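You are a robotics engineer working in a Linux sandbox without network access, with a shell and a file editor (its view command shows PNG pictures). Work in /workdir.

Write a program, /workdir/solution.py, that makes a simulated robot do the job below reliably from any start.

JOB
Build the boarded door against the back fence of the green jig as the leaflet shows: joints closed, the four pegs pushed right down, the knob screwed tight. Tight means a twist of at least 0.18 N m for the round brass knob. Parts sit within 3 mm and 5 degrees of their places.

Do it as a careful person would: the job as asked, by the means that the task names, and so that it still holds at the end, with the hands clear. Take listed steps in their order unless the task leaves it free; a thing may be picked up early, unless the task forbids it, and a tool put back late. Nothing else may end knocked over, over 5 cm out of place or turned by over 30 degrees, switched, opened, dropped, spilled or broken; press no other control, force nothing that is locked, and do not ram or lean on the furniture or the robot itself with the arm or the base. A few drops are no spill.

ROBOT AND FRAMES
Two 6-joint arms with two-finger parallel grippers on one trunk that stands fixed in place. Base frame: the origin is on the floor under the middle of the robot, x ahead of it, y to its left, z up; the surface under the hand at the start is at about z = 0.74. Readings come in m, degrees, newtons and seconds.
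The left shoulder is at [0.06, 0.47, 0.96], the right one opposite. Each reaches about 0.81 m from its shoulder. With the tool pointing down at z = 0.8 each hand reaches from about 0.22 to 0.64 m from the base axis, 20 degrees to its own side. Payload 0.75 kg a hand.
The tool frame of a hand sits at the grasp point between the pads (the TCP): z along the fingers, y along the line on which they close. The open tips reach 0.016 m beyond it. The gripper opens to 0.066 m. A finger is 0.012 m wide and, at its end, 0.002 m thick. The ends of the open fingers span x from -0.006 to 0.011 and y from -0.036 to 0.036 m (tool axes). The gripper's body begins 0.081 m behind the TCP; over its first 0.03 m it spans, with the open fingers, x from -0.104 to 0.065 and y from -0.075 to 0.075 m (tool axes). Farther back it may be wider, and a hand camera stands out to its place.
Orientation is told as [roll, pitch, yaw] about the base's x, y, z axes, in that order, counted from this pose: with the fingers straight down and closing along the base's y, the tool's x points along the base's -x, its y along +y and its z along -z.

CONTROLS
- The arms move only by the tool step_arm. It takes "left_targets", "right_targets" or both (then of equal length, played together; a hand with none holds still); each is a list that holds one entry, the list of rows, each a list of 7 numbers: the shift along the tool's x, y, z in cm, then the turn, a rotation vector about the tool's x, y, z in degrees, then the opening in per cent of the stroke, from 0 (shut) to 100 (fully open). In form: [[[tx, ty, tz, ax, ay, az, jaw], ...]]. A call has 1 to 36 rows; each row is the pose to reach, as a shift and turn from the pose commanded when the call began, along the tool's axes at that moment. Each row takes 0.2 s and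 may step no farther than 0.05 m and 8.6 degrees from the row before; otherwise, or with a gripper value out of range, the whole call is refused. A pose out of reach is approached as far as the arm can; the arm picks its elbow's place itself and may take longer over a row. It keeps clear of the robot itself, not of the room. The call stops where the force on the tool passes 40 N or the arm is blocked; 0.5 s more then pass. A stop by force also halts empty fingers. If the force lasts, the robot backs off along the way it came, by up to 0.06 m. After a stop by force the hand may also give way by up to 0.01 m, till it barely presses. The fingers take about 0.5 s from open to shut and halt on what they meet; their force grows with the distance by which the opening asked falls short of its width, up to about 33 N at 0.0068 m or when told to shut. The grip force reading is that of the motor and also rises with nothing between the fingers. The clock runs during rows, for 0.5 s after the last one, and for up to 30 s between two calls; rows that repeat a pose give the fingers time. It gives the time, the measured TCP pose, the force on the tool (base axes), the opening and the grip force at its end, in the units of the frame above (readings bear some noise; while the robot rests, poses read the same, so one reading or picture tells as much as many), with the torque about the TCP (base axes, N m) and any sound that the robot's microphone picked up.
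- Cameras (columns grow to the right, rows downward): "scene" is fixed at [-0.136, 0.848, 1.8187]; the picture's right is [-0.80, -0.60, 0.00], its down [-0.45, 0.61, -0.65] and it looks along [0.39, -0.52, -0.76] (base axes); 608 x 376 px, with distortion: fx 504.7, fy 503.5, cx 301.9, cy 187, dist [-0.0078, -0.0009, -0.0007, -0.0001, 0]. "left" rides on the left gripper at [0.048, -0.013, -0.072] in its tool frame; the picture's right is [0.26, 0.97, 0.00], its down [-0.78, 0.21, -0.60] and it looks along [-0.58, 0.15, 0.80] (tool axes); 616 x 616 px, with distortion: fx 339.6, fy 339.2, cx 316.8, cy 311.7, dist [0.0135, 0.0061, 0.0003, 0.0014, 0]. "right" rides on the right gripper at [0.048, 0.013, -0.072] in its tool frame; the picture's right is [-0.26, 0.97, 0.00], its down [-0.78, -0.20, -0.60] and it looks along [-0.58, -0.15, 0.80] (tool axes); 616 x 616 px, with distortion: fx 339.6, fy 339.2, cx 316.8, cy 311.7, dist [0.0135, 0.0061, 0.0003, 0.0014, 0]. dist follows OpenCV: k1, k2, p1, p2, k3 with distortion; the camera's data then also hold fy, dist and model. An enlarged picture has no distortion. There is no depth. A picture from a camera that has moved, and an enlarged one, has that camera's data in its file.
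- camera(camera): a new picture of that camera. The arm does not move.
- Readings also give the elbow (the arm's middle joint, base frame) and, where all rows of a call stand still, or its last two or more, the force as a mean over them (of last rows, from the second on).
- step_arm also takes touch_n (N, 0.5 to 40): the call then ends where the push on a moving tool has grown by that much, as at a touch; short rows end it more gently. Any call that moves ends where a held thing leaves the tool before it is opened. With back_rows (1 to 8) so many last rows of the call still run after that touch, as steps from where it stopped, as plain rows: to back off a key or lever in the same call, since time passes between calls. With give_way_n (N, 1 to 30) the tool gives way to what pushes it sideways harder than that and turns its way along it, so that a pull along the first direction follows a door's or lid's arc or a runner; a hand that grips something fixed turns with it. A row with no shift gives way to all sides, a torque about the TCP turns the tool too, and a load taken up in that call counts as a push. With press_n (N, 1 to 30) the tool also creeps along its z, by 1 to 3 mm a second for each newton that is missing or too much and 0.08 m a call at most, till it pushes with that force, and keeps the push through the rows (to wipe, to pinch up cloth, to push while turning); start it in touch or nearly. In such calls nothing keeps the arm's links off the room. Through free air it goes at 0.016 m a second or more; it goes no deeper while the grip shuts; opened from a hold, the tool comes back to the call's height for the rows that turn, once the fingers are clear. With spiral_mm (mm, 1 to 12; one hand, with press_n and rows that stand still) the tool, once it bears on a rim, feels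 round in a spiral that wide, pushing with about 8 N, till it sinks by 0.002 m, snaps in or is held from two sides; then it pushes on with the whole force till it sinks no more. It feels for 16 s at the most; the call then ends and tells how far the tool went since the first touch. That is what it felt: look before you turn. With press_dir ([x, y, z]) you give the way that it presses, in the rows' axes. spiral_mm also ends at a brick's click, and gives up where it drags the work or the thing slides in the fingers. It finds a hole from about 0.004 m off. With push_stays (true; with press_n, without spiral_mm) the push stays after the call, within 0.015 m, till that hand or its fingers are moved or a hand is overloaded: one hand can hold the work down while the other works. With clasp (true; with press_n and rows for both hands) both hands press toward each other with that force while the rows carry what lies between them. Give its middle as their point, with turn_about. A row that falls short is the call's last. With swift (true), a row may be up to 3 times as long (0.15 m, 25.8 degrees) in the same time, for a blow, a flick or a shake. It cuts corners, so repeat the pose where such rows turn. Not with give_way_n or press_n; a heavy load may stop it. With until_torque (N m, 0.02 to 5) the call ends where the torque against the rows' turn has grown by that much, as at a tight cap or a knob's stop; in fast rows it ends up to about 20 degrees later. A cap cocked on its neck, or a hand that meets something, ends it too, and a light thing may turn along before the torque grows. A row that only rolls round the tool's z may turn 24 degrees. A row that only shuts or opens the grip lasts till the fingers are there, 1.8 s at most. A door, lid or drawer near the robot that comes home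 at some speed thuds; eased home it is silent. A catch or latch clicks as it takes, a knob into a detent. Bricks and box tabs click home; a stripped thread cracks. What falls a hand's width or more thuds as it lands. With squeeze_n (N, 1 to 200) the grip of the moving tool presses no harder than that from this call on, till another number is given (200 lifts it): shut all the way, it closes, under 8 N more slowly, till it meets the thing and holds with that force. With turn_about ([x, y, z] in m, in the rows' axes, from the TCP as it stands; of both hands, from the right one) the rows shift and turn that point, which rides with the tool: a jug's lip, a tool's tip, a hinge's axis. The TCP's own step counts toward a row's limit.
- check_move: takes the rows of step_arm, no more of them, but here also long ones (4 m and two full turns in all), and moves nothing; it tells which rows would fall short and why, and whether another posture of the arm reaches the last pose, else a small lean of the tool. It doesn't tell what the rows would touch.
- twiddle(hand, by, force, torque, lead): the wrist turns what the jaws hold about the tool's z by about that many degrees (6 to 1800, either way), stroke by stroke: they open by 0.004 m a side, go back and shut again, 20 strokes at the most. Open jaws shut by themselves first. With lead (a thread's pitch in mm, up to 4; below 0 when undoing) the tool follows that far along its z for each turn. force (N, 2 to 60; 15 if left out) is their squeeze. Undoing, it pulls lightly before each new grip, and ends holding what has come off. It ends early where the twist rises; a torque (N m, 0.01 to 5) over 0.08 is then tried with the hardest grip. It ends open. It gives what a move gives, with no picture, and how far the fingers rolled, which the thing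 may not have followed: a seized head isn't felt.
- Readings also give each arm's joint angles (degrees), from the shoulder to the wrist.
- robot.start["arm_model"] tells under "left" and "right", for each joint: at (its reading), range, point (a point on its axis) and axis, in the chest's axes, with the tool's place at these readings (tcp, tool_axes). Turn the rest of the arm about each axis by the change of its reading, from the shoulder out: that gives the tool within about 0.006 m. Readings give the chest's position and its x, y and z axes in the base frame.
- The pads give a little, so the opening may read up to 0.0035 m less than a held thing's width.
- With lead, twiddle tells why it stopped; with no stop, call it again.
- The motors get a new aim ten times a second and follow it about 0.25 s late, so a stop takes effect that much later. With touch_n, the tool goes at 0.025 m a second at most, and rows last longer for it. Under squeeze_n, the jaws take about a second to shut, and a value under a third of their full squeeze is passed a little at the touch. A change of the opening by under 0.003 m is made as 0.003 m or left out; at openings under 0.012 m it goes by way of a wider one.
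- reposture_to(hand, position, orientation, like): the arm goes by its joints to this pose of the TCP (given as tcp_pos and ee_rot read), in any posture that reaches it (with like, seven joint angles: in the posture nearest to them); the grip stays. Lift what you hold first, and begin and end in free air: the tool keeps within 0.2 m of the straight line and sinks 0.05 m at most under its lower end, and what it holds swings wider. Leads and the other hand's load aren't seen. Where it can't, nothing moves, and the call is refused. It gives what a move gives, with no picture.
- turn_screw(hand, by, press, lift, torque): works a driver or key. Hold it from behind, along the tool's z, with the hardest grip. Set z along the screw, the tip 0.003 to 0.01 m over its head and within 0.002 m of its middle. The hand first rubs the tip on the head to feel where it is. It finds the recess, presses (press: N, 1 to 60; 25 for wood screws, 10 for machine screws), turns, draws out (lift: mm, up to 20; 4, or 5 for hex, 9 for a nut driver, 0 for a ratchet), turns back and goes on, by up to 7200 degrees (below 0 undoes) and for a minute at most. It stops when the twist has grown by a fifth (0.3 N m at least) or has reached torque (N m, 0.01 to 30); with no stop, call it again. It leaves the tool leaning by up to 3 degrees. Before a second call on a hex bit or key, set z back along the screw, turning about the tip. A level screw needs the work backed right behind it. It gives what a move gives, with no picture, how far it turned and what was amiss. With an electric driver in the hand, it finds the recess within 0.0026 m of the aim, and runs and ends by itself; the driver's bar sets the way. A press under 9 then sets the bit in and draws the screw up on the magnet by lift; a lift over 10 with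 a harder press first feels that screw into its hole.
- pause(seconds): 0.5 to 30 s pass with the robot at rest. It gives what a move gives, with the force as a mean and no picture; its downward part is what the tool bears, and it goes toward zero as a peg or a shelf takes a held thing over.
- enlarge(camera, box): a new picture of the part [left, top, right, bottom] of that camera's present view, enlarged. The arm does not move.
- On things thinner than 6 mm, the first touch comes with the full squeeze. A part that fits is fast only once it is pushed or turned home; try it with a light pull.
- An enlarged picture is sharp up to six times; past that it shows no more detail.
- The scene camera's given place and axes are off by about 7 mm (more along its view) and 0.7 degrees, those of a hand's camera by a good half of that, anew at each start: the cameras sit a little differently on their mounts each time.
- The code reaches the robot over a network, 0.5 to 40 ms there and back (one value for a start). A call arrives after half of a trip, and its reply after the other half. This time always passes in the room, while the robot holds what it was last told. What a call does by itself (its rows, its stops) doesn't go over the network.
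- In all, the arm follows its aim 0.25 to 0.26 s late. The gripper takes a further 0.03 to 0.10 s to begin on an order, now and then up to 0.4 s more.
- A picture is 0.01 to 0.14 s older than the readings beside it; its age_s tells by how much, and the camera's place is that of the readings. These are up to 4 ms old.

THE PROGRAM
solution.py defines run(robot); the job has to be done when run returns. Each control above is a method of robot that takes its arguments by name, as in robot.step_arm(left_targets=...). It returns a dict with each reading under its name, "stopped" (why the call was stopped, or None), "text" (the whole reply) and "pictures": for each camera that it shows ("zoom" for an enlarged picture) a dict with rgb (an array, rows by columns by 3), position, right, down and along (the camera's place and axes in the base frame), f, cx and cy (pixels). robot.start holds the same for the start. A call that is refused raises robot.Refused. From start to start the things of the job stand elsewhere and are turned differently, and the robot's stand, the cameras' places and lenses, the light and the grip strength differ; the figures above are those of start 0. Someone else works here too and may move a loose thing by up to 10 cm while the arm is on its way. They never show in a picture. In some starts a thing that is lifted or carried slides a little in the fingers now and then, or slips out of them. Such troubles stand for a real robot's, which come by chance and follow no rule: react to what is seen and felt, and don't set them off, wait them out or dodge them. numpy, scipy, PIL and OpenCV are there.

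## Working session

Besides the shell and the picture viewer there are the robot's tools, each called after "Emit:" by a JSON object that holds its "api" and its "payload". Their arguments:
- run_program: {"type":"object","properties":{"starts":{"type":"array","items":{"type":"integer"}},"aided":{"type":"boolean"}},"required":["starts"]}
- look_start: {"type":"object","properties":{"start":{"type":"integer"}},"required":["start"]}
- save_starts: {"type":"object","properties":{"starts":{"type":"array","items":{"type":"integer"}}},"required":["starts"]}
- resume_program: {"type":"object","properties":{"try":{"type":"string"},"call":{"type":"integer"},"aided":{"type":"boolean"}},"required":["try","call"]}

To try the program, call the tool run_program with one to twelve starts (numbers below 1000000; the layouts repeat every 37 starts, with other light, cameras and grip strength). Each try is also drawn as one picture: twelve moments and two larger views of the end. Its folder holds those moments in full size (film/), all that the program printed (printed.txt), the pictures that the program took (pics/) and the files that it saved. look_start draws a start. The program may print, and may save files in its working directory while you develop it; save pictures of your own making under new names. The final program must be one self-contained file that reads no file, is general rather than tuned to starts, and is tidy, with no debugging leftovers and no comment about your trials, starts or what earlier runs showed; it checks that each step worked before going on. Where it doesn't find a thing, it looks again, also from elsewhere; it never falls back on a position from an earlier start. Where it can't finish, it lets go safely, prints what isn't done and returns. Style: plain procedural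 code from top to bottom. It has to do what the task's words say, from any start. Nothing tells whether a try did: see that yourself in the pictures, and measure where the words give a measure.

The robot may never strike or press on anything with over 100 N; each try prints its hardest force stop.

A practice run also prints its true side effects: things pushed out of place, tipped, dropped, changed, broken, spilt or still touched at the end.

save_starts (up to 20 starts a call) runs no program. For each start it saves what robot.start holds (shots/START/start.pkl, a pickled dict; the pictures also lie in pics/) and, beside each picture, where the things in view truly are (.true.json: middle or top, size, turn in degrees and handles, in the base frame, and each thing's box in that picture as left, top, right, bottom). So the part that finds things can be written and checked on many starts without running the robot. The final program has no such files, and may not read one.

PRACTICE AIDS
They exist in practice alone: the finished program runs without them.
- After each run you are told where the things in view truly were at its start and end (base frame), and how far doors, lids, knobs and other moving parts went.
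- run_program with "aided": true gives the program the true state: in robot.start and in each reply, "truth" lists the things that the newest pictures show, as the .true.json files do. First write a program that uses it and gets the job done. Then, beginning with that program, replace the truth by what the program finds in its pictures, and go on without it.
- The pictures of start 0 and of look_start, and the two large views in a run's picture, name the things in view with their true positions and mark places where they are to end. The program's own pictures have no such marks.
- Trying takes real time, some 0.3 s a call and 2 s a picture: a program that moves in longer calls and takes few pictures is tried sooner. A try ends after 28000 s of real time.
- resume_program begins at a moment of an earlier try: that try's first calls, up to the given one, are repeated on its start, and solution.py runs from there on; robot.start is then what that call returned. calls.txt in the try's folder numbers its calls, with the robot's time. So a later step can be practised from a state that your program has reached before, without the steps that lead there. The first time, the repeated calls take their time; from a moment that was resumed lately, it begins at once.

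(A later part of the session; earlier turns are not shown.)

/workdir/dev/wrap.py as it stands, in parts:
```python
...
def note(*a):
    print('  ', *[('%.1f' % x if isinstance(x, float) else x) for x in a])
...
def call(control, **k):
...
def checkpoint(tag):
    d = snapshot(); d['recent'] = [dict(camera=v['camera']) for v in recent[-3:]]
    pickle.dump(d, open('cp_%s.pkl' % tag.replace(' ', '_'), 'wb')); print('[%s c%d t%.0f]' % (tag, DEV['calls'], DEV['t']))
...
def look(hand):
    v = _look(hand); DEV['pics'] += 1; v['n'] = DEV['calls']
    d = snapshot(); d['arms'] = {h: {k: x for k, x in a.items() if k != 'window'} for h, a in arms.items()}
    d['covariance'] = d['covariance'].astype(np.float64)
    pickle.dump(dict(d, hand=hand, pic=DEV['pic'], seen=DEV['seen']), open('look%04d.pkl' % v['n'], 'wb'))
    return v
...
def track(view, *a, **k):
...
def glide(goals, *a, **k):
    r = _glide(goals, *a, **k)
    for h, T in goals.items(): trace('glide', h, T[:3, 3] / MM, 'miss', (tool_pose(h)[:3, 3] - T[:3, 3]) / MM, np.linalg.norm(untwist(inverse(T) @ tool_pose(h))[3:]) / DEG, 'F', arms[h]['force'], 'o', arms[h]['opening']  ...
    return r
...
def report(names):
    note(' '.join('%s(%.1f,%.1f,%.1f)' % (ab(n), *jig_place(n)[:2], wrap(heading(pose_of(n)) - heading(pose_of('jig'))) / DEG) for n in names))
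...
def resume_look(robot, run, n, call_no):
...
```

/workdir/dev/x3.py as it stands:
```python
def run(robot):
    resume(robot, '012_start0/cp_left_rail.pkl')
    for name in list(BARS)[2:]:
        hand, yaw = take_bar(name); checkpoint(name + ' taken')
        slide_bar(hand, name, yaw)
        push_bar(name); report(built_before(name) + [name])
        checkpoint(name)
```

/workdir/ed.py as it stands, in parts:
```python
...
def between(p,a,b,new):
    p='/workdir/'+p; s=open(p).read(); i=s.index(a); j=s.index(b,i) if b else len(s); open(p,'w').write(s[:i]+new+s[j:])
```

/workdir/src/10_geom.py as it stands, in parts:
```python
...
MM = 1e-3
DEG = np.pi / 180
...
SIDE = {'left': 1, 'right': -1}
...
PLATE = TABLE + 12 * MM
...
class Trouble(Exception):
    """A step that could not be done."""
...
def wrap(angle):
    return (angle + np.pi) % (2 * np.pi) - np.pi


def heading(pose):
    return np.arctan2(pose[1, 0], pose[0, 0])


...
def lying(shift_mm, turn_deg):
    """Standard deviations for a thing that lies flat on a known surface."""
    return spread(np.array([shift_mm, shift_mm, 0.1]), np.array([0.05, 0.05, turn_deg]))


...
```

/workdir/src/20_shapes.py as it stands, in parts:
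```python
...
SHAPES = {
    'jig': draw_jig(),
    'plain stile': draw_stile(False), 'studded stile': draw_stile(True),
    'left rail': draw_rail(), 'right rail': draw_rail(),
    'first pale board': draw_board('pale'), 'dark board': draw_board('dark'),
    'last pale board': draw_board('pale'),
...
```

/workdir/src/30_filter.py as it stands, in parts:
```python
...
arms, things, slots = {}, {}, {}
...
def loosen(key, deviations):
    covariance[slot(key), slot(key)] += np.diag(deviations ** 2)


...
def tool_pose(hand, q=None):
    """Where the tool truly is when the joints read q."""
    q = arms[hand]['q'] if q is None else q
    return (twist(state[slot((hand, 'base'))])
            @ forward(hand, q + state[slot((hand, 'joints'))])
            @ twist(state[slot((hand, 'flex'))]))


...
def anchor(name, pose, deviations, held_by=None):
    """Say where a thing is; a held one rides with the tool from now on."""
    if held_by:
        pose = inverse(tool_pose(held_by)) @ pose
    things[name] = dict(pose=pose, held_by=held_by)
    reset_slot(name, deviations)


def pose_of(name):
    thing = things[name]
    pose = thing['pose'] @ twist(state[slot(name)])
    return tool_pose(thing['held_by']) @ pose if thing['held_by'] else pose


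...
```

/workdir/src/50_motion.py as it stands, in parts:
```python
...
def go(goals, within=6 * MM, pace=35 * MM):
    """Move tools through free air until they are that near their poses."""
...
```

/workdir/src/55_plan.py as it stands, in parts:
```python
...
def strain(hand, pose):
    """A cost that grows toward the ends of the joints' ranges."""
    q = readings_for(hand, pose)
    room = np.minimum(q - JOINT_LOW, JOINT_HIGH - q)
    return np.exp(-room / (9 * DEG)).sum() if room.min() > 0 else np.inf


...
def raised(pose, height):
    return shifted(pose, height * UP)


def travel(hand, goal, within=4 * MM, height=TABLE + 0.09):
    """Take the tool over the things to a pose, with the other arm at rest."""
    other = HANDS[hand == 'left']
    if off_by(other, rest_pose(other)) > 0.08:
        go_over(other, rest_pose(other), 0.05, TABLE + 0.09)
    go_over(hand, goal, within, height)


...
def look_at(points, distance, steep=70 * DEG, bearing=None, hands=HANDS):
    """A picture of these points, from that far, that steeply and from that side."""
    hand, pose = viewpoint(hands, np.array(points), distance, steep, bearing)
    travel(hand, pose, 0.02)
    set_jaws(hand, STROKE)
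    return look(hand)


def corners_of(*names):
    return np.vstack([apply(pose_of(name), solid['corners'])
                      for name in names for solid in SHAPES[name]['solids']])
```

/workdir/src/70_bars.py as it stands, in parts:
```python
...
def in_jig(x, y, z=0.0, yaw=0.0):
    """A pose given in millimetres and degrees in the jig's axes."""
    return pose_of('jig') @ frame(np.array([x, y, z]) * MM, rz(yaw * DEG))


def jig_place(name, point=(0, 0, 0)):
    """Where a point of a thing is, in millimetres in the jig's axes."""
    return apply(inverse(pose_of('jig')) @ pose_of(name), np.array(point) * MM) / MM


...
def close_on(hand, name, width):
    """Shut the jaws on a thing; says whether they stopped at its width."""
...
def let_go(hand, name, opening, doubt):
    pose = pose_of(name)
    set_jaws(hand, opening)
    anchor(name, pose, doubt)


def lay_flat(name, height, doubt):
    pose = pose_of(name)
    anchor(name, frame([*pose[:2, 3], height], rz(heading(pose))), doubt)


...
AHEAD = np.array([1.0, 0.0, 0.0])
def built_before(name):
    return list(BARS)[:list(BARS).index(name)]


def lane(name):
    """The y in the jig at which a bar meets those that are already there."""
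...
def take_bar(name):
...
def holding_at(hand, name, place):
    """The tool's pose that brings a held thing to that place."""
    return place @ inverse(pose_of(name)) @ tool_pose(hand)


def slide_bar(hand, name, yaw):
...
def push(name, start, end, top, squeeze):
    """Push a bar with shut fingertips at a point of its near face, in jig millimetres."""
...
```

```bash
cd /workdir && cat src/55_plan.py src/65_survey.py src/70_bars.py
```

```text
# ------------------------------------------------------------------ planning

TIP = np.array([3.5, 0, 16]) * MM
BODY = MM * np.array(
    [(x, y, z) for x in np.linspace(-104, 65, 9) for y in np.linspace(-75, 75, 7) for z in (-81, -135)]
    + [(x, y, -64) for x in (35, 55, 72) for y in (-35, 0, 35)])
LEAFLET = dict(normals=np.array([(-0.94, 0, 0.33), (0, 1, 0), (0, -1, 0), (0, 0, 1)]),
               offsets=np.array([-52, 235, 280, 260]) * MM)
PLATFORM = prism(rect(-500, 190, -900, 900), 0, 835)
TABLE_TOP = dict(normals=UP[None], offsets=np.array([TABLE]))


def tool_at(tip, yaw, lean, roll=0.0):
    """The tool's pose with the middle of its fingertips at that point."""
    axes = rz(yaw) @ rx(roll) @ ry(lean) @ DOWN
    return frame(tip - axes @ TIP, axes)


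def random_axes(most_tilt):
    bearing, yaw = RANDOM.uniform(-np.pi, np.pi, 2)
    return rz(bearing) @ ry(most_tilt * RANDOM.random() ** 0.7) @ rz(yaw) @ DOWN


def finger_points(opening, shares=(0, 0.1, 0.2, 0.3, 0.4, 0.55, 0.75, 1, 1.3, 1.7)):
    return np.vstack([finger(opening, side, share) for share in shares for side in (-1, 1)])


def obstacles(ignore=()):
    """The faces of all that stands about, and where each solid's faces begin."""
    solids = [(TABLE_TOP, frame()), (PLATFORM, frame())]
    if 'jig' in things:
        solids.append((LEAFLET, pose_of('jig')))
    solids += [(solid, pose_of(name)) for name in things for solid in SHAPES[name]['solids']
               if name not in ignore and not things[name]['held_by']]
    normals = [solid['normals'] @ pose[:3, :3].T for solid, pose in solids]
    offsets = [solid['offsets'] + n @ pose[:3, 3] for (solid, pose), n in zip(solids, normals)]
    return np.vstack(normals), np.concatenate(offsets), np.cumsum([0] + [*map(len, offsets)])[:-1]


def gaps(points, world):
    """How far each point is from the nearest obstacle."""
    normals, offsets, firsts = world
    return np.maximum.reduceat(points @ normals.T - offsets, firsts, axis=1).min(1)


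def strain(hand, pose):
    """A cost that grows toward the ends of the joints' ranges."""
    q = readings_for(hand, pose)
    room = np.minimum(q - JOINT_LOW, JOINT_HIGH - q)
    return np.exp(-room / (9 * DEG)).sum() if room.min() > 0 else np.inf


def trouble_at(hand, pose, opening, world, room=2 * MM):
    """The cost of a pose: the arm's strain and the hand's lack of room."""
    cost = strain(hand, pose)
    if cost < np.inf:
        fingers = gaps(apply(pose, finger_points(opening)), world).min()
        body = gaps(apply(pose, BODY), world).min()
        cost += 0.4 * max(0, room - fingers) / MM + 0.15 * max(0, 15 * MM + room - body) / MM
    return cost


def cheapest(options, what):
    """The option with the least cost, which comes first in each."""
    best = min(options, key=lambda option: option[0], default=[np.inf])
    if best[0] > 20:
        raise Trouble('no way to ' + what)
    return best[1:]


def distance_to(hand, pose):
    return np.abs(readings_for(hand, pose) - arms[hand]['q']) @ [1, 1, 1, 0.5, 0.5, 0.3]


def raised(pose, height):
    return shifted(pose, height * UP)


def travel(hand, goal, within=4 * MM, height=TABLE + 0.09):
    """Take the tool over the things to a pose, with the other arm at rest."""
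    other = HANDS[hand == 'left']
    if off_by(other, rest_pose(other)) > 0.08:
        go_over(other, rest_pose(other), 0.05, TABLE + 0.09)
    go_over(hand, goal, within, height)


def go_over(hand, goal, within, height):
    if off_by(hand, goal) > 0.02:
        start = tool_pose(hand)
        if start[2, 3] < height - 5 * MM:
            go({hand: raised(start, height - start[2, 3])}, 1)
        if goal[2, 3] < height - 5 * MM:
            go({hand: raised(goal, height - goal[2, 3])}, 1)
    go({hand: goal}, within)


def viewpoint(hands, points, distance, steep, bearing):
    """A hand and a pose from which its camera shows these points well."""
    world, middle, options = obstacles(), points.mean(0), []
    for hand in hands:
        arm, eye = arms[hand], mount(hand)
        for _ in range(700):
            axes = random_axes(50 * DEG)
            ray = axes @ eye[:3, :3] @ unit(np.r_[RANDOM.normal([0, 0.15], 0.15), 1])
            pose = frame(middle - distance * RANDOM.uniform(0.9, 1.2) * ray - axes @ eye[:3, 3], axes)
            cost = trouble_at(hand, pose, STROKE, world, 25 * MM)
            if cost == np.inf:
                continue
            seen = apply(inverse(pose @ eye), points)
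            cost += 5 * (1 - lookup(arm['window']['clear'], project(arm['window'], seen)).mean())
            cost += ((np.arcsin(-ray[2]) - steep) / (22 * DEG)) ** 2 + 0.25 * distance_to(hand, pose)
            cost += sum(0.8 * np.exp(-(np.linalg.norm(view['camera'][:3, 3] - (pose @ eye)[:3, 3])
                                       / (0.4 * distance)) ** 2) for view in recent[-3:])
            if bearing is not None:
                cost += 2 * (1 + np.cos(np.arctan2(ray[1], ray[0]) - bearing))
            options.append((cost, hand, pose))
    return cheapest(options, 'look there')


def look_at(points, distance, steep=70 * DEG, bearing=None, hands=HANDS):
    """A picture of these points, from that far, that steeply and from that side."""
    hand, pose = viewpoint(hands, np.array(points), distance, steep, bearing)
    travel(hand, pose, 0.02)
    set_jaws(hand, STROKE)
    return look(hand)


def corners_of(*names):
    return np.vstack([apply(pose_of(name), solid['corners'])
                      for name in names for solid in SHAPES[name]['solids']])


def survey():
    """Find the jig, and see the table on both sides of it."""
    for hand in HANDS:
        side = SIDE[hand]
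        travel(hand, frame([0.38, 0.12 * side, 1.0], rz(-15 * DEG * side) @ ry(20 * DEG) @ DOWN), 0.02)
        view = look(hand)
        if 'jig' not in things:
            spot_jig(view)
        else:
            track(view, ['jig'])
        jig = corners_of('jig')
        for steep in (55, 75):
            track(look_at(jig, 0.3, steep * DEG, hands=[hand]), ['jig'])
        for x, y in ((-130, 230), (40, 270), (-130, 400)):
            patch = [in_jig(x + dx, side * y + dy)[:3, 3] for dx in (-130, 0, 130) for dy in (-130, 0, 130)]
            track(look_at(patch, 0.33, hands=[hand]), ['jig'])


# ----------------------------------------------------------- picking things up

def in_jig(x, y, z=0.0, yaw=0.0):
    """A pose given in millimetres and degrees in the jig's axes."""
    return pose_of('jig') @ frame(np.array([x, y, z]) * MM, rz(yaw * DEG))


def jig_place(name, point=(0, 0, 0)):
    """Where a point of a thing is, in millimetres in the jig's axes."""
    return apply(inverse(pose_of('jig')) @ pose_of(name), np.array(point) * MM) / MM


def plan_grip(name, grips, routes, hands=HANDS):
    """The hand, grip and opening that suit the thing's place and one of the routes."""
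    world, pose, options = obstacles([name]), pose_of(name), []
    for hand in hands:
        for cost, grip, openings in grips:
            if strain(hand, pose @ grip) == np.inf:
                continue
            here, opening = min((trouble_at(hand, pose @ grip, opening, world) + extra, opening)
                                for extra, opening in openings)
            there, route = min((sum(trouble_at(hand, place @ grip, openings[-1][1], world)
                                    for place in route), i) for i, route in enumerate(routes))
            options.append((cost + here + there, hand, grip, opening, route))
    return cheapest(options, 'take the ' + name)


def bar_grips(name):
    """Grips across a bar: along it, leaning along it, and either way round."""
    best = 48 * SIDE[name.split()[0]] if 'rail' in name else 0
    openings = [(0, 58 * MM), (0.2, 53 * MM), (0.6, 49 * MM), (1.2, 46 * MM)]
    return [(((along - best) / 35) ** 2 + (lean / 35) ** 2,
             tool_at(np.array([along, 0, 6.5 + abs(lean) / 20]) * MM, yaw, lean * DEG), openings)
            for along in ([best] if best else range(-45, 46, 15))
            for lean in range(-35, 36, 7) for yaw in (0, np.pi)]


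def close_on(hand, name, width):
    """Shut the jaws on a thing; says whether they stopped at its width."""
    set_jaws(hand, 0)
    call('pause', seconds=0.5)
    if not -4.5 * MM < arms[hand]['opening'] - width < 2 * MM:
        return False
    pose = inverse(tool_pose(hand)) @ pose_of(name)
    pose[1, 3] -= apply(pose, SHAPES[name]['size'][2] / 2 * UP)[1]
    anchor(name, tool_pose(hand) @ pose, spread(1.2, 1.5), hand)
    return True


def let_go(hand, name, opening, doubt):
    pose = pose_of(name)
    set_jaws(hand, opening)
    anchor(name, pose, doubt)


def lay_flat(name, height, doubt):
    pose = pose_of(name)
    anchor(name, frame([*pose[:2, 3], height], rz(heading(pose))), doubt)


# ------------------------------------------------------------------- the bars
# For each: its place and yaw in the jig, the x from which it comes in, the x at
# which it is set down to enter its joint, and how far the hand can slide it.

BARS = {
    'plain stile': dict(x=-20, y=0, yaws=[90], start=-172, down=-105, held=-37),
    'left rail': dict(x=-100, y=110, yaws=[180], start=-165, down=-135, held=-100),
    'right rail': dict(x=-100, y=-110, yaws=[0], start=-165, down=-135, held=-100),
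    'first pale board': dict(x=-60, y=0, yaws=[90, -90], start=-216, down=-184, held=-77),
    'dark board': dict(x=-100, y=0, yaws=[90, -90], start=-216, down=-184, held=-117),
    'last pale board': dict(x=-140, y=0, yaws=[90, -90], start=-216, down=-184, held=-157),
    'studded stile': dict(x=-180, y=0, yaws=[-90], start=-222, down=-214, held=-196),
}
WIGGLES = [(0, 0), (0, 0), (1.5, 0), (-1.5, 0), (0, 1.2), (0, -1.2), (3, 0), (-3, 0)]
AHEAD = np.array([1.0, 0.0, 0.0])


def built_before(name):
    return list(BARS)[:list(BARS).index(name)]


def lane(name):
    """The y in the jig at which a bar meets those that are already there."""
    if name == 'plain stile':
        return 0.0
    if 'rail' in name:
        return BARS[name]['y'] + jig_place('plain stile')[1]
    return (jig_place('left rail', (60, 0, 0))[1] + jig_place('right rail', (-60, 0, 0))[1]) / 2


def take_bar(name):
    bar = BARS[name]
    routes = [[in_jig(x, lane(name), 0, yaw) for x in (bar['start'], bar['down'] + 17)]
              for yaw in bar['yaws']]
    hand, grip, opening, route = plan_grip(name, bar_grips(name), routes)
    travel(hand, raised(pose_of(name) @ grip, 45 * MM))
    set_jaws(hand, opening)
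    view = look(hand)
    loosen(name, lying(1.5, 1))
    track(view, [other for other in things if other != name])
    if not track(view, [name]):
        raise Trouble('the %s is not there' % name)
    go({hand: raised(pose_of(name) @ grip, 20 * MM)}, 1.2 * MM)
    go({hand: pose_of(name) @ grip}, 2 * MM, 12 * MM)
    if not close_on(hand, name, 40 * MM):
        raise Trouble('missed the ' + name)
    return hand, bar['yaws'][route]


def holding_at(hand, name, place):
    """The tool's pose that brings a held thing to that place."""
    return place @ inverse(pose_of(name)) @ tool_pose(hand)


def slide_bar(hand, name, yaw):
    bar, fixed = BARS[name], ['jig'] + built_before(name)

    def at(x, aside=0.0, z=-1.0, skew=0.0):
        return holding_at(hand, name, in_jig(x, lane(name) + aside, z, yaw + skew))

    travel(hand, at(bar['start'], z=12), 2 * MM)
    view = look(hand)
    track(view, fixed)
    track(view, [name])
    go({hand: at(bar['start'], z=4)}, 1.2 * MM)
    glide({hand: at(bar['down'], z=3)}, 8 * MM)
    glide({hand: at(bar['down'], z=0.5)}, 3 * MM)
    let_go(hand, name, 46 * MM, lying(1.5, 1))
    lay_flat(name, PLATE, lying(1.5, 1))
    track(look(hand), fixed + [name])
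    if not close_on(hand, name, 40 * MM):
        raise Trouble('missed the ' + name)
    note('down', jig_place(name) - [0, lane(name), 0])
    deepest = max([x for x in np.arange(bar['held'], bar['down'], -5) if strain(hand, at(x)) < 1.2]
                  + [bar['down'] + 17])
    stalls = 0
    while (x := jig_place(name)[0]) < deepest - 2.5:
        if stalls == len(WIGGLES):
            raise Trouble('the %s does not go in' % name)
        aside, skew = WIGGLES[stalls]
        aim = min(deepest, x + (14 if x < bar['down'] + 8 or stalls else 32))
        glide({hand: at(aim, aside, skew=skew)}, 5 * MM, AHEAD)
        note('stroke', aim, jig_place(name) - [0, lane(name), 0], arms[hand]['force'])
        stalls = stalls + 1 if jig_place(name)[0] < x + 0.6 * (aim - x) else 0
    if 'rail' in name:
        glide({hand: at(jig_place(name)[0] + 2)}, 1 * MM, 10 * AHEAD)
        note('squeezed', jig_place(name) - [0, lane(name), 0], arms[hand]['force'])
        glide({hand: at(jig_place(name)[0], np.sign(bar['y']) * 2)}, 1 * MM)
    let_go(hand, name, 47 * MM, lying(1.5, 1))
    lay_flat(name, PLATE, lying(1.5, 1))
    go({hand: raised(tool_pose(hand), 35 * MM)}, 1)


def push(name, start, end, top, squeeze):
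    """Push a bar with shut fingertips at a point of its near face, in jig millimetres."""
    world, options = obstacles([name]), []
    points = finger_points(0, np.linspace(0, 0.8, 17))
    for hand in HANDS:
        for _ in range(300):
            axes = random_axes(42 * DEG)
            tips = points @ axes.T
            lift = 6.5 * MM - tips[:, 2].min()
            low = tips[tips[:, 2] + lift < top * MM]
            nose = low[low[:, 0] > low[:, 0].max() - MM].mean(0) * [1, 1, 0]
            poses = [frame(in_jig(x, start[1])[:3, 3] + lift * UP - nose, axes)
                     for x in (start[0] - 8, end)]
            cost = trouble_at(hand, poses[0], 0, world) + strain(hand, poses[1])
            cost += 2 * axes[0, 1] ** 2 + ((axes[0, 2] - 0.3) / 0.4) ** 2
            cost += 2 * axes[1, 2] ** 2 + 0.3 * distance_to(hand, poses[0])
            options.append((cost, hand, *poses))
    hand, behind, home = cheapest(options, 'push the ' + name)
    travel(hand, raised(behind, 25 * MM))
    set_jaws(hand, 0)
    go({hand: behind}, 2 * MM, 12 * MM)
    glide({hand: shifted(home, 1.5 * MM * AHEAD)}, 6 * MM, AHEAD)
    short = home[0, 3] - tool_pose(hand)[0, 3]
    note('push', hand, (tool_pose(hand)[:3, 3] - home[:3, 3]) / MM, arms[hand]['force'])
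    if squeeze and short < 6 * MM:
        glide({hand: shifted(home, (3 * MM - short) * AHEAD)}, MM, squeeze * AHEAD)
        note('squeeze', hand, (tool_pose(hand)[:3, 3] - home[:3, 3]) / MM, arms[hand]['force'])
        short = home[0, 3] - tool_pose(hand)[0, 3]
    go({hand: shifted(tool_pose(hand), -8 * MM * AHEAD)}, 1)
    go({hand: raised(tool_pose(hand), 30 * MM)}, 1)
    return short / MM


def push_bar(name):
    bar = BARS[name]
    x, y, _ = jig_place(name)
    if 'rail' not in name:
        short = push(name, (x - 20, y), bar['x'] - 20, SHAPES[name]['size'][2] / MM, 12)
        yaw = min(bar['yaws'], key=lambda yaw: abs(wrap(heading(pose_of(name)) - yaw * DEG)))
        anchor(name, in_jig(bar['x'] - max(0, short), lane(name), 0, yaw), lying(2, 1))
    for other in built_before(name):
        loosen(other, lying(1, 0.5))
    view = look_at(corners_of(name, *built_before(name)), 0.26)
    track(view, ['jig'] + built_before(name) + [name])
```

```bash
cd /workdir && cat src/60_search.py; cat mk; cat dev/wrap.py; cat dev/x2.py dev/x3.py; cat sh.py ed.py; cat dev/pp.py dev/t7.py; ls runs
```

```text
# ------------------------------------------------------------ finding things

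CELL = 2 * MM
CORNER = np.array([0.14, -0.76])
CELLS = CORNER + CELL * np.dstack(np.mgrid[:360, :780])


def colour_at(views, colour, points):
    """From -1 to 1: do the views show that colour at these points?  0 if unseen."""
    total = weight = 0
    for view in views:
        seen = apply(inverse(view['camera']), points)
        pixels = project(view, seen)
        steep = (view['camera'][2, 3] - points[..., 2]) / np.linalg.norm(seen, axis=-1)
        share = lookup(view['clear'], pixels) * ramp(steep, 0.3, 0.8) * (seen[..., 2] > 0.03)
        total = total + share * (2 * lookup(view[colour], pixels) - 1)
        weight = weight + share
    return total / np.maximum(weight, 0.5)


def footprint(image, shape, pose, origin):
    """Paint a shape, as seen from above, into an image of cells."""
    for solid in shape['solids']:
        corners = (apply(pose, solid['corners'])[:, :2] - origin) / CELL
        cv2.fillConvexPoly(image, (16 * corners[:, ::-1]).round().astype(np.int32), 1, shift=4)
    return image


def grown(image, cells):
    return cv2.dilate(image, cv2.getStructuringElement(cv2.MORPH_ELLIPSE, (2 * cells + 1,) * 2))


def chart(views, colour, height):
    """The table from above: where that colour is, apart from the known things."""
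    cells = np.dstack([CELLS, np.full(CELLS.shape[:2], height)])
    known = np.zeros(CELLS.shape[:2], np.uint8)
    for name in things:
        if not things[name]['held_by']:
            solids = [solid for solid in SHAPES[name]['solids']
                      if colour == (solid['colour'] or SHAPES[name]['colour'])
                      or solid['colour'] == 'fence']
            footprint(known, dict(solids=solids), pose_of(name), CORNER)
    known = grown(known, 2)
    if 'jig' in things:
        known |= np.abs(CELLS[..., 1] - pose_of('jig')[1, 3]) > 0.62
    return np.where(known, -1, colour_at(views, colour, cells)).astype(np.float32)


def best_place(picture, shape, yaws):
    """The merit, place and yaw at which a shape's footprint fits a chart best."""
    half = int(np.linalg.norm(shape['size'][:2]) / CELL) + 8
    found = []
    for yaw in yaws:
        inside = footprint(np.zeros((2 * half + 1,) * 2, np.float32), shape,
                           frame(axes=rz(yaw)), -half * CELL)
        rim = grown(inside, 7) - grown(inside, 2)
        merit = cv2.filter2D(picture, -1, inside / inside.sum() - 0.6 * rim / rim.sum())
        cell = np.unravel_index(merit.argmax(), merit.shape)
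        found.append((merit[cell], *CELLS[cell], yaw))
    return max(found)


def ground_under(point):
    """The height of the plate or the table, whichever is under that point."""
    x, y, _ = apply(inverse(pose_of('jig')), point)
    return PLATE if -265 * MM < x < 0 and abs(y) < 151 * MM else TABLE


def spot(views, name):
    """Find a thing that lies flat somewhere in these views."""
    things.pop(name, None)
    shape = SHAPES[name]
    picture = chart(views, shape['colour'], TABLE + shape['size'][2])
    merit, x, y, yaw = best_place(picture, shape, np.arange(0, 180, 4) * DEG)
    for height in (ground_under([x, y, 0]),):
        picture = chart(views, shape['colour'], height + shape['size'][2])
        merit, x, y, yaw = best_place(picture, shape, yaw + np.arange(-4, 5) * DEG)
    if merit > 1.1:
        anchor(name, frame([x, y, height], rz(yaw)), lying(4, 2))
    return merit > 1.1


def spot_peg(views, name):
    """Find a peg that stands, leans or lies somewhere in these views."""
    things.pop(name, None)
    dot = dict(size=np.zeros(3), solids=[prism(circle(0, 0, 2.5), 0, 1)])
    found = [(*best_place(chart(views, 'dark', TABLE + rise), dot, [0])[:3], rise)
             for rise in np.array([26, 16, 5]) * MM]
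    merit, x, y, _ = max(found, key=lambda place: place[0] + 8 * place[3])
    ground = ground_under([x, y, 0])
    count = 6000
    tilt = np.where(RANDOM.random(count) < 0.2, 0, RANDOM.uniform(20, 100, count).clip(0, 90)) * DEG
    bearing = RANDOM.uniform(0, 2 * np.pi, count)
    axes = np.c_[np.sin(tilt) * np.cos(bearing), np.sin(tilt) * np.sin(bearing), np.cos(tilt)]
    feet = np.c_[[x, y] + RANDOM.normal(0, 2 * MM, (count, 2)), ground + 5 * MM * np.sin(tilt)]
    feet[:, :2] -= axes[:, :2] * RANDOM.uniform(0, 36 * MM, (count, 1))
    sunk = np.zeros(count, bool)
    if 'peg block' in things:
        within = np.abs(apply(inverse(pose_of('peg block')), feet))[:, :2]
        sunk = (within < SHAPES['peg block']['size'][:2] / 2).all(1)
    feet[sunk, 2] += 6 * MM
    marks = np.array([5, 10, 15, 20, 25, 29, 33, 44]) * MM
    dark = colour_at(views, 'dark', feet[:, None] + marks[:, None] * axes[:, None])
    dark[sunk, :2] = np.where(tilt[sunk, None] == 0, 0.8, -1)
    merit = dark[:, :-1].mean(1) - 0.1 * dark[:, -1] + 0.15 * (tilt == 0)
    best = np.argsort(-merit)[:8]
    best = best[(tilt[best] == 0) == (tilt[best[0]] == 0)]
    if merit[best[0]] > 0.55:
        doubt = lying(2.5, 0) if tilt[best[0]] == 0 else spread(3, np.array([8, 8, 0]))
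        anchor(name, frame(feet[best].mean(0), turn_between(UP, unit(axes[best].mean(0)))), doubt)
    return merit[best[0]] > 0.55


def spot_jig(view):
    things.pop('jig', None)
    plate = dict(SHAPES['jig'], solids=[prism(rect(-265, 0, -140, 140), 0, 1)])
    _, x, y, _ = best_place(chart([view], 'green', PLATE), plate, [0])
    anchor('jig', frame([x, y, PLATE]), lying(25, 2))
    return bool(track(view, ['jig'], 0.65))


#!/bin/sh
cd /workdir; cat src/*.py dev/wrap.py dev/$1.py > solution.py; python3 -m py_compile solution.py

# ======================= development wrapper =======================
import pickle, time, os
np.set_printoptions(precision=1, suppress=True, linewidth=200)
DEV = dict(calls=0, pics=0, t=0, truth={})
def ab(n): return ''.join(w[0] for w in n.split())
def note(*a):
    print('  ', *[('%.1f' % x if isinstance(x, float) else x) for x in a])
def trace(*a):
    with open('trace.txt', 'a') as f: print('c%d t%.0f' % (DEV['calls'], DEV['t']), *[('%.1f' % x if isinstance(x, float) else x) for x in a], file=f)
_call = call
def call(control, **k):
    r = _call(control, **k); DEV['calls'] += 1; DEV['t'] = r.get('t', DEV['t'])
    if control == 'camera':
        DEV['pic'] = r['pictures'][k['camera']]
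        for t in r.get('truth') or []: DEV['truth'][len(DEV['truth'])] = t
        DEV['seen'] = r.get('truth')
    if r.get('stopped'): trace('STOP', r['stopped']); note('STOP', r['stopped'][:90])
    for l in r['text'].split('\n'):
        if 'sound' in l.lower() or 'heard' in l.lower(): trace(l)
    DEV['reply'] = r
    return r
def snapshot():
    return dict(state=state.copy(), covariance=covariance.copy(), arms=arms, things=things, slots=slots, rnd=RANDOM.bit_generator.state, calls=DEV['calls'], memory=globals().get('memory'))
def restore(d):
    state[:] = d['state']; covariance[:] = d['covariance']; RANDOM.bit_generator.state = d['rnd']
    for a, b in ((arms, 'arms'), (things, 'things'), (slots, 'slots')): a.clear(); a.update(d[b])
    if d.get('memory') is not None: memory.clear(); memory.update(d['memory'])
    DEV['calls'] = d['calls']
def checkpoint(tag):
    d = snapshot(); d['recent'] = [dict(camera=v['camera']) for v in recent[-3:]]
    pickle.dump(d, open('cp_%s.pkl' % tag.replace(' ', '_'), 'wb')); print('[%s c%d t%.0f]' % (tag, DEV['calls'], DEV['t']))
def overlay(view, scale=1.3):
    im = cv2.resize(view['rgb'].clip(0, 255).astype(np.uint8), None, fx=scale, fy=scale, interpolation=cv2.INTER_CUBIC)
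    sc = scene_in(view, things)
    for s, C in sc:
        for u, v in (visible_edges(view, s, C, sc)[1] + .5) * scale - .5: cv2.circle(im, (int(u * 16), int(v * 16)), 10, (255, 0, 255), -1, cv2.LINE_AA, 4)
    return np.ascontiguousarray(im[::-1, ::-1, ::-1])
_look = look
def look(hand):
    v = _look(hand); DEV['pics'] += 1; v['n'] = DEV['calls']
    d = snapshot(); d['arms'] = {h: {k: x for k, x in a.items() if k != 'window'} for h, a in arms.items()}
    d['covariance'] = d['covariance'].astype(np.float64)
    pickle.dump(dict(d, hand=hand, pic=DEV['pic'], seen=DEV['seen']), open('look%04d.pkl' % v['n'], 'wb'))
    return v
_measure = measure
def measure(view, names):
    f = _measure(view, names); trace('  v%d' % view.get('n', 0), ' '.join('%s:%.2f' % (ab(n), x) for n, x in zip(names, f['found'])), '/%.0f' % f['surprise']); return f
_track = track
def track(view, *a, **k):
    r = _track(view, *a, **k); cv2.imwrite('o%04d.jpg' % view.get('n', 0), overlay(view))
    if DEV.get('seen') and view.get('n') == DEV['calls']:
        out = []
        for n in r:
            if n == 'jig': continue
            c = apply(pose_of(n), SHAPES[n]['size'][2] / 2 * UP); t = min(DEV['seen'], key=lambda t: np.linalg.norm(c[:2] - t['centre'][:2]))
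            if np.linalg.norm(c[:2] - t['centre'][:2]) < .015: out.append('%s(%.1f,%.1f)' % (ab(n), *((c - t['centre'])[:2] / MM)))
        if out: trace('    err', *out)
    return r
_glide = glide
def glide(goals, *a, **k):
    r = _glide(goals, *a, **k)
    for h, T in goals.items(): trace('glide', h, T[:3, 3] / MM, 'miss', (tool_pose(h)[:3, 3] - T[:3, 3]) / MM, np.linalg.norm(untwist(inverse(T) @ tool_pose(h))[3:]) / DEG, 'F', arms[h]['force'], 'o', arms[h]['opening'] / MM)
    return r
def truth_poses(truth):
    out={}; pegs=list(PEGS); jy = pose_of('jig')[1, 3]
    for t in truth:
        c=np.array(t['centre']); y=t['yaw']*DEG; n=t['name']; p=np.r_[c[:2],t['foot_top_z'][0]]
        if n=='plain stile': out[n]=frame(p,rz(y+np.pi))
        elif n=='studded stile': out[n]=frame(p,rz(y))
        elif n=='door rail': out['left rail' if c[1]>jy else 'right rail']=frame(p,rz(y-np.pi/2))
        elif n=='dark door board': out['dark board']=frame(p,rz(y))
        elif n=='pale door board': out['first pale board' if c[1]>jy else 'last pale board']=frame(p,rz(y))
        elif n in('peg block','knob block'): out[n]=frame(p,rz(y))
        elif n=='walnut peg' and t['tilt']==0: out[pegs.pop(0)]=frame(p)
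        elif n=='brass knob rose' and 'rose' in SHAPES: out['rose']=frame(p)
        elif n=='round brass knob' and 'knob' in SHAPES: out['knob']=frame(p)
    return out
def seen_truth(): return list({(t['name'], tuple(t['centre'])): t for t in DEV['truth'].values()}.values())
def report(names):
    note(' '.join('%s(%.1f,%.1f,%.1f)' % (ab(n), *jig_place(n)[:2], wrap(heading(pose_of(n)) - heading(pose_of('jig'))) / DEG) for n in names))
def resume(robot, path):
    link['robot'] = robot; d = pickle.load(open('/workdir/runs/' + path, 'rb')); restore(d); recent[:] = d['recent']
_send = send
def send(aims, **k):
    r = _send(aims, **k)
    with open('sends.pkl', 'ab') as f:
        for h in aims: a = arms[h]; pickle.dump(dict(n=DEV['calls'], hand=h, aim=aims[h][-1], q=a['q'], F=a['force'], M=a['moment'], ways=a.get('ways'), learnt=a['learnt'].copy(), stopped=r), f)
    return r
def resume_look(robot, run, n, call_no):
    link['robot'] = robot; restore(pickle.load(open('/workdir/runs/%s/look%04d.pkl' % (run, n), 'rb')))
    w = pickle.load(open('/workdir/runs/011_start0/cp_survey.pkl', 'rb'))['arms']
    for h in HANDS: arms[h]['window'] = w[h]['window']
    f = open('/workdir/runs/%s/sends.pkl' % run, 'rb'); DEV['calls'] = call_no
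    while True:
        try: e = pickle.load(f)
        except EOFError: break
        if e['n'] <= call_no: arms[e['hand']].update(aim=e['aim'], q=e['q'], learnt=e['learnt'])
def run(robot):
    link['robot'] = robot
    for h in HANDS: start_arm(h, robot.start)
    for h in HANDS: wake(h)
    survey()
    for n, T in truth_poses(seen_truth()).items(): anchor(n, T, lying(1.5, 1))
    for v in recent: track(v, [n for n in things if n not in PEGS and n != 'jig'])
    checkpoint('survey')
    for name in BARS:
        hand, yaw = take_bar(name)
        slide_bar(hand, name, yaw); checkpoint(name + ' slid')
        push_bar(name); report(built_before(name) + [name])
        checkpoint(name)
def run(robot):
    resume(robot, '012_start0/cp_left_rail.pkl')
    for name in list(BARS)[2:]:
        hand, yaw = take_bar(name); checkpoint(name + ' taken')
        slide_bar(hand, name, yaw)
        push_bar(name); report(built_before(name) + [name])
        checkpoint(name)
import sys,cv2,numpy as np,glob
d=glob.glob('/workdir/runs/%s_*'%sys.argv[1])[0] if '_' not in sys.argv[1] else '/workdir/runs/'+sys.argv[1]
ims=[]
for a in sys.argv[2:]:
    if a[0]=='r':
        import pickle; im=pickle.load(open('%s/look%04d.pkl'%(d,int(a[1:])),'rb'))['pic']['rgb'][::-1,::-1,::-1]; im=cv2.resize(im,(801,801),interpolation=cv2.INTER_CUBIC)
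    else: im=cv2.imread('%s/o%04d.jpg'%(d,int(a)))
    cv2.putText(im,a,(5,25),0,.8,(0,255,255),2); ims.append(im)
n=len(ims); cols=n if n<=3 else (2 if n==4 else 3 if n<=6 else 4); s=min(801,1600//cols)
ims=[cv2.resize(i,(s,s),interpolation=cv2.INTER_AREA) for i in ims]; ims+=[np.zeros_like(ims[0])]*(-n%cols)
cv2.imwrite('/tmp/s.png',np.vstack([np.hstack(ims[i:i+cols]) for i in range(0,len(ims),cols)]))
def sub(p,a,b):
    p='/workdir/'+p; s=open(p).read(); assert s.count(a)>=1,(p,a); open(p,'w').write(s.replace(a,b))
def between(p,a,b,new):
    p='/workdir/'+p; s=open(p).read(); i=s.index(a); j=s.index(b,i) if b else len(s); open(p,'w').write(s[:i]+new+s[j:])
exec(open('/workdir/dev/lib.py').read())
def load(path):
    global D
    D=d=pickle.load(open(path,'rb')); state[:]=d['state']; covariance[:]=d['covariance']
    for a,b in ((arms,'arms'),(things,'things'),(slots,'slots')): a.clear(); a.update(d[b])
    if 'pic' in d: return make_view(d['hand'],d['pic'])
exec(open('/workdir/dev/lib.py').read())
_bp=best_place
def best_place(*a):
    r=_bp(*a); BP.append(r[0]); return r
BP=[]
for k in map(int,sys.argv[1:]):
    reset(); d=pickle.load(open(f'runs/006_start{k}/log.pkl','rb')); s=pickle.load(open(f'shots/{k}/start.pkl','rb'))
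    for h in HANDS: start_arm(h,s)
    TR=all_truth(d); TP=truth_poses(TR); V=[]; t=time.time(); MEAS.clear()
    for i in (2,4,3,5,1,6,0,9,11,10,12,8,13,7):
        v=load_view(d['log'][i]); fit_fingers(v)
        if i==2: spot_jig(v)
        else: track(v,['jig'],.55)
        V.append(v)
    print(k,' '.join(m[2:] for m in MEAS),pose_of('jig')[:2,3]*1e3,'%.0fs'%(time.time()-t)); out=[]
    for n in ('plain stile','studded stile','left rail','right rail','dark board','first pale board','last pale board','peg block','knob block'):
        ok=spot(V,n)
        if not ok: out.append(f'{ab(n)} MISSING {BP[-1]:.2f}'); continue
        T=pose_of(n); m=min((m for m in TP if SHAPES[m]['size'][0]==SHAPES[n]['size'][0]),key=lambda m:np.linalg.norm(TP[m][:2,3]-T[:2,3]))
        out.append('%s %.2f(%.0f,%.0f)'%(ab(n),BP[-1],np.linalg.norm(TP[m][:3,3]-T[:3,3])/MM,wrap(2*(heading(T)-heading(TP[m])))/2/DEG))
    print('  ',' '.join(out),'%.0fs'%(time.time()-t)); out=[]
    for n in PEGS:
        if not spot_peg(V,n): out.append('MISSING'); continue
        T=pose_of(n); c=apply(T,[0,0,.018]); m=min((x for x in TR if x['name']=='walnut peg'),key=lambda x:np.linalg.norm(c-x['centre']))
        out.append('(%.0f,%.0f) e%.0f tilt %.0f/%d'%(*c[:2]*1e3,np.linalg.norm(c-m['centre'])/MM,np.arccos(min(1,T[2,2]))/DEG,m['tilt']))
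    print('  ',' '.join(out),'%.0fs'%(time.time()-t))
002_start0
003_start0
004_start0
005_start0
006_start1
006_start10
006_start11
006_start13
006_start16
006_start18
006_start19
006_start2
006_start3
006_start5
006_start6
006_start7
007_start1
008_start0
009_start0
010_start0
011_start0
012_start0
013_start0
014_start0
015_start0
016_start0
017_start0
```

View /workdir/start0/pics/000_scene.png

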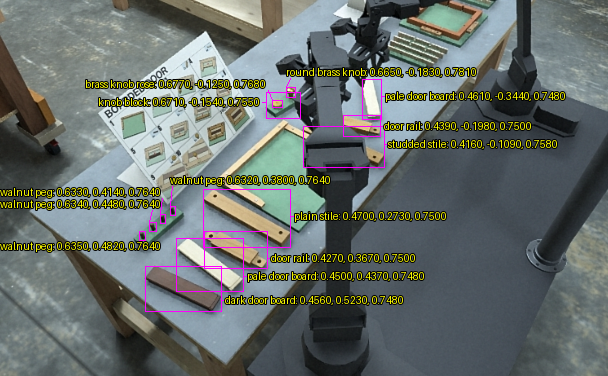

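```bash
cd /workdir && cat runs/017_start0/printed.txt | cut -c1-150 | head -70; grep -n "c1[89][0-9]\|c20[0-9]" runs/017_start0/trace.txt | cut -c1-170 | head -80
```

```text
[right rail taken c113 t216]
   down [-134.1   -0.5    0.2]
   stroke -120.1 [-118.3   -1.     0.5] [-6.6 -7.2  1.5]
   stroke -100 [-100.7   -0.7    0.3] [-10.2 -10.3   3.5]
   squeezed [-100.3   -0.3    0.2] [-16.1  -7.5   3.4]
   ps(-19.5,0.5,89.9) lr(-99.9,110.8,179.9) rr(-100.5,-110.2,0.1)
[right rail c136 t259]
[first pale board taken c146 t276]
   down [-183.2   -1.6    0.3]
   stroke -169.2 [-166.7    0.5    0.2] [-6.2  5.2  2.1]
   stroke -134.7 [-132.6    0.4    0.1] [-7.7  4.7  1.8]
   stroke -100.6 [-99.1   0.8  -0. ] [-8.4  6.5  2. ]
   stroke -77 [-75.7   0.9   0.1] [-10.3   7.7   1.7]
   push left [-0.7  0.6  0.9] [-11.4   8.5   4.7]
   squeeze left [ 0.2 -0.7  2.2] [-20.7   4.5   3.9]
   ps(-19.9,0.2,90.1) lr(-99.9,110.7,179.6) rr(-100.7,-110.4,0.2) fpb(-59.2,0.9,90.0)
[first pale board c179 t334]
[dark board taken c188 t348]
   down [-184.2   -0.3    0.2]
   stroke -170.2 [-176.5   -1.7    0.3] [-12.8  11.9   7.5]
   stroke -162.5 [-174.5   -1.5    0.1] [-15.3  13.   11.1]
   stroke -160.5 [-173.5   -1.1    0.2] [-13.6  10.5   9.7]
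   stroke -159.5 [-171.9   -1.3    0. ] [-13.9  12.6  12. ]
   stroke -157.9 [-171.7   -1.3    0. ] [-12.6  10.5  12.7]
   stroke -157.7 [-169.5   -1.1   -0.3] [-12.   10.7  10.7]
   stroke -155.5 [-169.3   -1.    -0.6] [-7.8  4.4 12.1]
   stroke -155.3 [-168.6   -1.2   -0.3] [-19.7  17.3  12.8]
Traceback (most recent call last):
  File "solution.py", line 1415, in run
    slide_bar(hand, name, yaw)
    ~~~~~~~~~^^^^^^^^^^^^^^^^^
  File "solution.py", line 1252, in slide_bar
    raise Trouble('the %s does not go in' % name)
<run_path>.Trouble: the dark board does not go in
67:c180 t339 glide left [460.  525.2 830. ] miss [0.9 0.9 0.5] 0.2 F [-4.9 -0.9  0.5] o 66.1
68:c181 t340 glide left [460.  525.2 807.3] miss [-0.5 -0.4  0.3] 0.5 F [-0.7 -0.2  1.7] o 66.1
69:c183 t341   v183 pb:0.78 /1
70:c183 t341     err pb(-0.3,-0.0)
71:c183 t341   v183 db:0.85 /2
72:c183 t341     err db(0.4,1.2)
73:c184 t343 glide left [461.7 525.1 782.3] miss [0.2 0.  0.7] 0.3 F [1.  0.8 2.1] o 58.0
74:c185 t345 glide left [461.7 525.1 762.3] miss [1.9 0.3 0.6] 0.2 F [-2.7 -0.3  0.2] o 58.0
75:c186 t346 glide left [461.7 525.1 762.3] miss [-0.3  0.2 -0.1] 0.3 F [ 5.7  1.5 -3. ] o 58.0
76:c189 t350 glide left [461.6 524.7 830. ] miss [-1.1 -0.8 -3.3] 0.4 F [-0.3 -0.4 -3.8] o 38.6
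77:c191 t356 glide left [378.7  80.8 830. ] miss [-1.3  0.4 -0.2] 0.3 F [-3.8  4.9  0.7] o 38.6
78:c192 t357 glide left [378.7  80.8 785.8] miss [-0.2 -0.2  0.5] 0.1 F [-0.1 -0.1  1.6] o 38.6
79:c193 t357   v193 j:0.98 /0
80:c193 t357   v193 db:0.88 /1
81:c193 t357     err db(-1.2,1.4)
82:c194 t359 glide left [379.1  80.2 777.2] miss [-1.2  0.9 -0.7] 0.4 F [-5.3  4.8  1.5] o 38.6
83:c195 t360 glide left [379.1  80.2 777.2] miss [-0.   0.  -0.3] 0.2 F [-4.   5.6  1. ] o 38.6
84:c196 t362 glide left [411.1  80.2 776.3] miss [-0.2  0.1 -0.9] 0.3 F [-5.6  5.3  0.8] o 38.6
85:c197 t363 glide left [411.1  80.2 773.8] miss [-0.2  0.3 -0.6] 0.2 F [ 1.3 -1.2  4. ] o 38.6
86:c199 t364   v199 j:0.94 lr:0.71 db:0.90 /3
87:c199 t364     err lr(-0.2,0.1) db(-0.5,1.3)
88:c202 t368 glide left [424.5  80.8 771.2] miss [-6.1 -1.9  1.4] 1.6 F [-12.8  11.9   7.5] o 38.6
89:c203 t370 glide left [432.2  80.8 771.3] miss [-11.6  -1.9   1.2] 2.4 F [-15.3  13.   11.1] o 38.6
90:c204 t371 glide left [434.2  82.3 771.3] miss [-12.4  -3.    1.3] 2.8 F [-13.6  10.5   9.7] o 38.6
91:c205 t373 glide left [435.2  79.3 771.3] miss [-11.8  -0.3   1.1] 3.3 F [-13.9  12.6  12. ] o 38.9
92:c206 t374 glide left [436.7  80.8 771.3] miss [-13.   -1.8   1.1] 4.0 F [-12.6  10.5  12.7] o 38.9
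93:c207 t376 glide left [437.2  80.8 771.3] miss [-11.3  -1.6   0.8] 2.9 F [-12.   10.7  10.7] o 38.9
94:c208 t377 glide left [439.2  83.8 771.3] miss [-13.2  -4.4   0.5] 3.6 F [-7.8  4.4 12.1] o 38.9
95:c209 t379 glide left [439.4  77.8 771.3] miss [-12.6   1.2   0.8] 3.5 F [-19.7  17.3  12.8] o 39.1
```

```bash
cd /workdir && export OMP_NUM_THREADS=1 && python3 - <<'EOF'
from ed import *
between('src/70_bars.py', "# For each: its place", "AHEAD = ", '''# For each: its place and yaws in the jig, the x from which it comes in, the x at
# which it is set down before its joint, and how far the hand can slide it.

BARS = {
    'plain stile': dict(x=-20, y=0, yaws=[90], start=-172, down=-105, held=-37),
    'left rail': dict(x=-100, y=110, yaws=[180], start=-165, down=-135, held=-100),
    'right rail': dict(x=-100, y=-110, yaws=[0], start=-165, down=-135, held=-100),
    'first pale board': dict(x=-60, y=0, yaws=[90, -90], start=-216, down=-186, held=-77),
    'dark board': dict(x=-100, y=0, yaws=[90, -90], start=-216, down=-186, held=-117),
    'last pale board': dict(x=-140, y=0, yaws=[90, -90], start=-216, down=-186, held=-157),
    'studded stile': dict(x=-180, y=0, yaws=[-90], start=-226, down=-218, held=-196),
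}
WIGGLES = [(0, 0), (0, 0), (1.5, 0), (-1.5, 0), (0, 1.2), (0, -1.2), (3, 0), (-3, 0)]
''')
between('src/70_bars.py', "def slide_bar", "def push(", '''def slide_bar(hand, name, yaw):
    """Set a held bar down before its joint, take it again lying flat, and slide it in.

    An arm gives way easily only toward the other arm, so a bar that enters between
    the rails is kept a little to the arm's own side, where a chamfer can guide it.
    """
    bar, fixed = BARS[name], ['jig'] + built_before(name)
    bias = SIDE[hand] * (1.2 if len(fixed) > 3 else 0)

    def at(x, aside=0.0, z=-1.0, skew=0.0):
        return holding_at(hand, name, in_jig(x, lane(name) + aside, z, yaw + skew))

    travel(hand, at(bar['start'], z=12), 2 * MM)
    view = look(hand)
    track(view, fixed)
    track(view, [name])
    go({hand: at(bar['start'], bias, z=4)}, 1.2 * MM)
    glide({hand: at(bar['down'], bias, z=3)}, 8 * MM)
    glide({hand: at(bar['down'], bias, z=0.5)}, 3 * MM)
    let_go(hand, name, 46 * MM, lying(1.5, 1))
    lay_flat(name, PLATE, lying(1.5, 1))
    track(look(hand), fixed + [name])
    if not close_on(hand, name, 40 * MM):
        raise Trouble('missed the ' + name)
    note('down', jig_place(name) - [0, lane(name), 0])
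    deepest = max([x for x in np.arange(bar['held'], bar['down'], -5) if strain(hand, at(x)) < 1.2]
                  + [bar['down'] + 17])
    stalls = 0
    while (x := jig_place(name)[0]) < deepest - 2.5 and stalls < (len(WIGGLES) if 'rail' in name else 2):
        aside, skew = WIGGLES[stalls]
        entering = x < bar['down'] + 10
        aim = min(deepest, x + (8 if stalls else 14 if entering else 32))
        glide({hand: at(aim, aside + bias * entering, skew=skew)}, 5 * MM, AHEAD)
        note('stroke', aim, jig_place(name) - [0, lane(name), 0], arms[hand]['force'])
        stalls = stalls + 1 if jig_place(name)[0] < x + 0.7 * (aim - x) else 0
    if 'rail' in name:
        glide({hand: at(jig_place(name)[0] + 2)}, 1 * MM, 10 * AHEAD)
        note('squeezed', jig_place(name) - [0, lane(name), 0], arms[hand]['force'])
    if 'rail' in name or stalls:
        glide({hand: at(jig_place(name)[0], np.sign(bar['y']) * 2)}, 1 * MM)
    let_go(hand, name, 47 * MM, lying(1.5, 1))
    lay_flat(name, PLATE, lying(2, 1 + stalls))
    go({hand: raised(tool_pose(hand), 35 * MM)}, 1)
    return not stalls


''')
between('src/70_bars.py', "def push_bar", None, '''def inspect(name):
    """Measure a bar that is in the jig, together with those that are there before it."""
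    for other in built_before(name):
        loosen(other, lying(1, 0.5))
    for _ in range(3):
        view = look_at(corners_of(name, *built_before(name)), 0.26)
        if name in track(view, ['jig'] + built_before(name) + [name]):
            return
        loosen(name, lying(4, 3))
    raise Trouble('the %s is not where it was put' % name)


def shortfalls(name):
    """How far from home a cross bar is 70 mm to the left and to the right of its middle."""
    places = np.array([jig_place(name, (along, 0, 0)) for along in (-70, 70)])
    return BARS[name]['x'] - places[np.argsort(-places[:, 1]), 0]


def seat_bar(name):
    """Push a cross bar home: at its middle while it is square, else at the end that lags."""
    bar, top = BARS[name], SHAPES[name]['size'][2] / MM
    for _ in range(8):
        short = shortfalls(name)
        side = np.sign(short[0] - short[1]) * (np.ptp(short) > min(3, short.min() + 1))
        behind, goal = (short.max(), max(0, short.min() - 3)) if side else (short.mean(), 0)
        left = goal + max(0, push(name, (bar['x'] - 20 - behind, lane(name) + 70 * side),
                                  bar['x'] - 20 - goal, top, 0 if goal > 2 else 12))
        short = np.array([short[0] if side < 0 else left, short[1] if side > 0 else left])
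        yaw = min(bar['yaws'], key=lambda yaw: abs(wrap(heading(pose_of(name)) - yaw * DEG)))
        anchor(name, in_jig(bar['x'] - short.mean(), lane(name), 0,
                            yaw + (short[0] - short[1]) / 140 / DEG), lying(2, 1.5))
        inspect(name)
        note('seat', side, behind, goal, left, '->', shortfalls(name))
        if shortfalls(name).max() < 1.5:
            return
    raise Trouble('the %s does not go home' % name)
''')
open('dev/x3.py','w').write('''def run(robot):
    resume_look(robot, '017_start0', 199, 203)
    hand, name = 'left', 'dark board'
    arms[hand]['jaw'] = 0
    call('pause', seconds=0.5)
    anchor(name, in_jig(-175, -1, 0, 90 if abs(wrap(heading(pose_of(name))-np.pi/2))<1 else -90), lying(2, 2), hand)
    glide({hand: tool_pose(hand)}, MM)
    let_go(hand, name, 47 * MM, lying(1.5, 1))
    lay_flat(name, PLATE, lying(2, 3))
    go({hand: raised(tool_pose(hand), 35 * MM)}, 1)
    inspect(name); note(shortfalls(name))
    seat_bar(name); report(built_before(name) + [name]); checkpoint(name)
    for name in list(BARS)[5:]:
        hand, yaw = take_bar(name); checkpoint(name + ' taken')
        if not slide_bar(hand, name, yaw): inspect(name)
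        seat_bar(name); report(built_before(name) + [name])
        checkpoint(name)
''')
EOF
./mk x3
```

```text
(no output)
```

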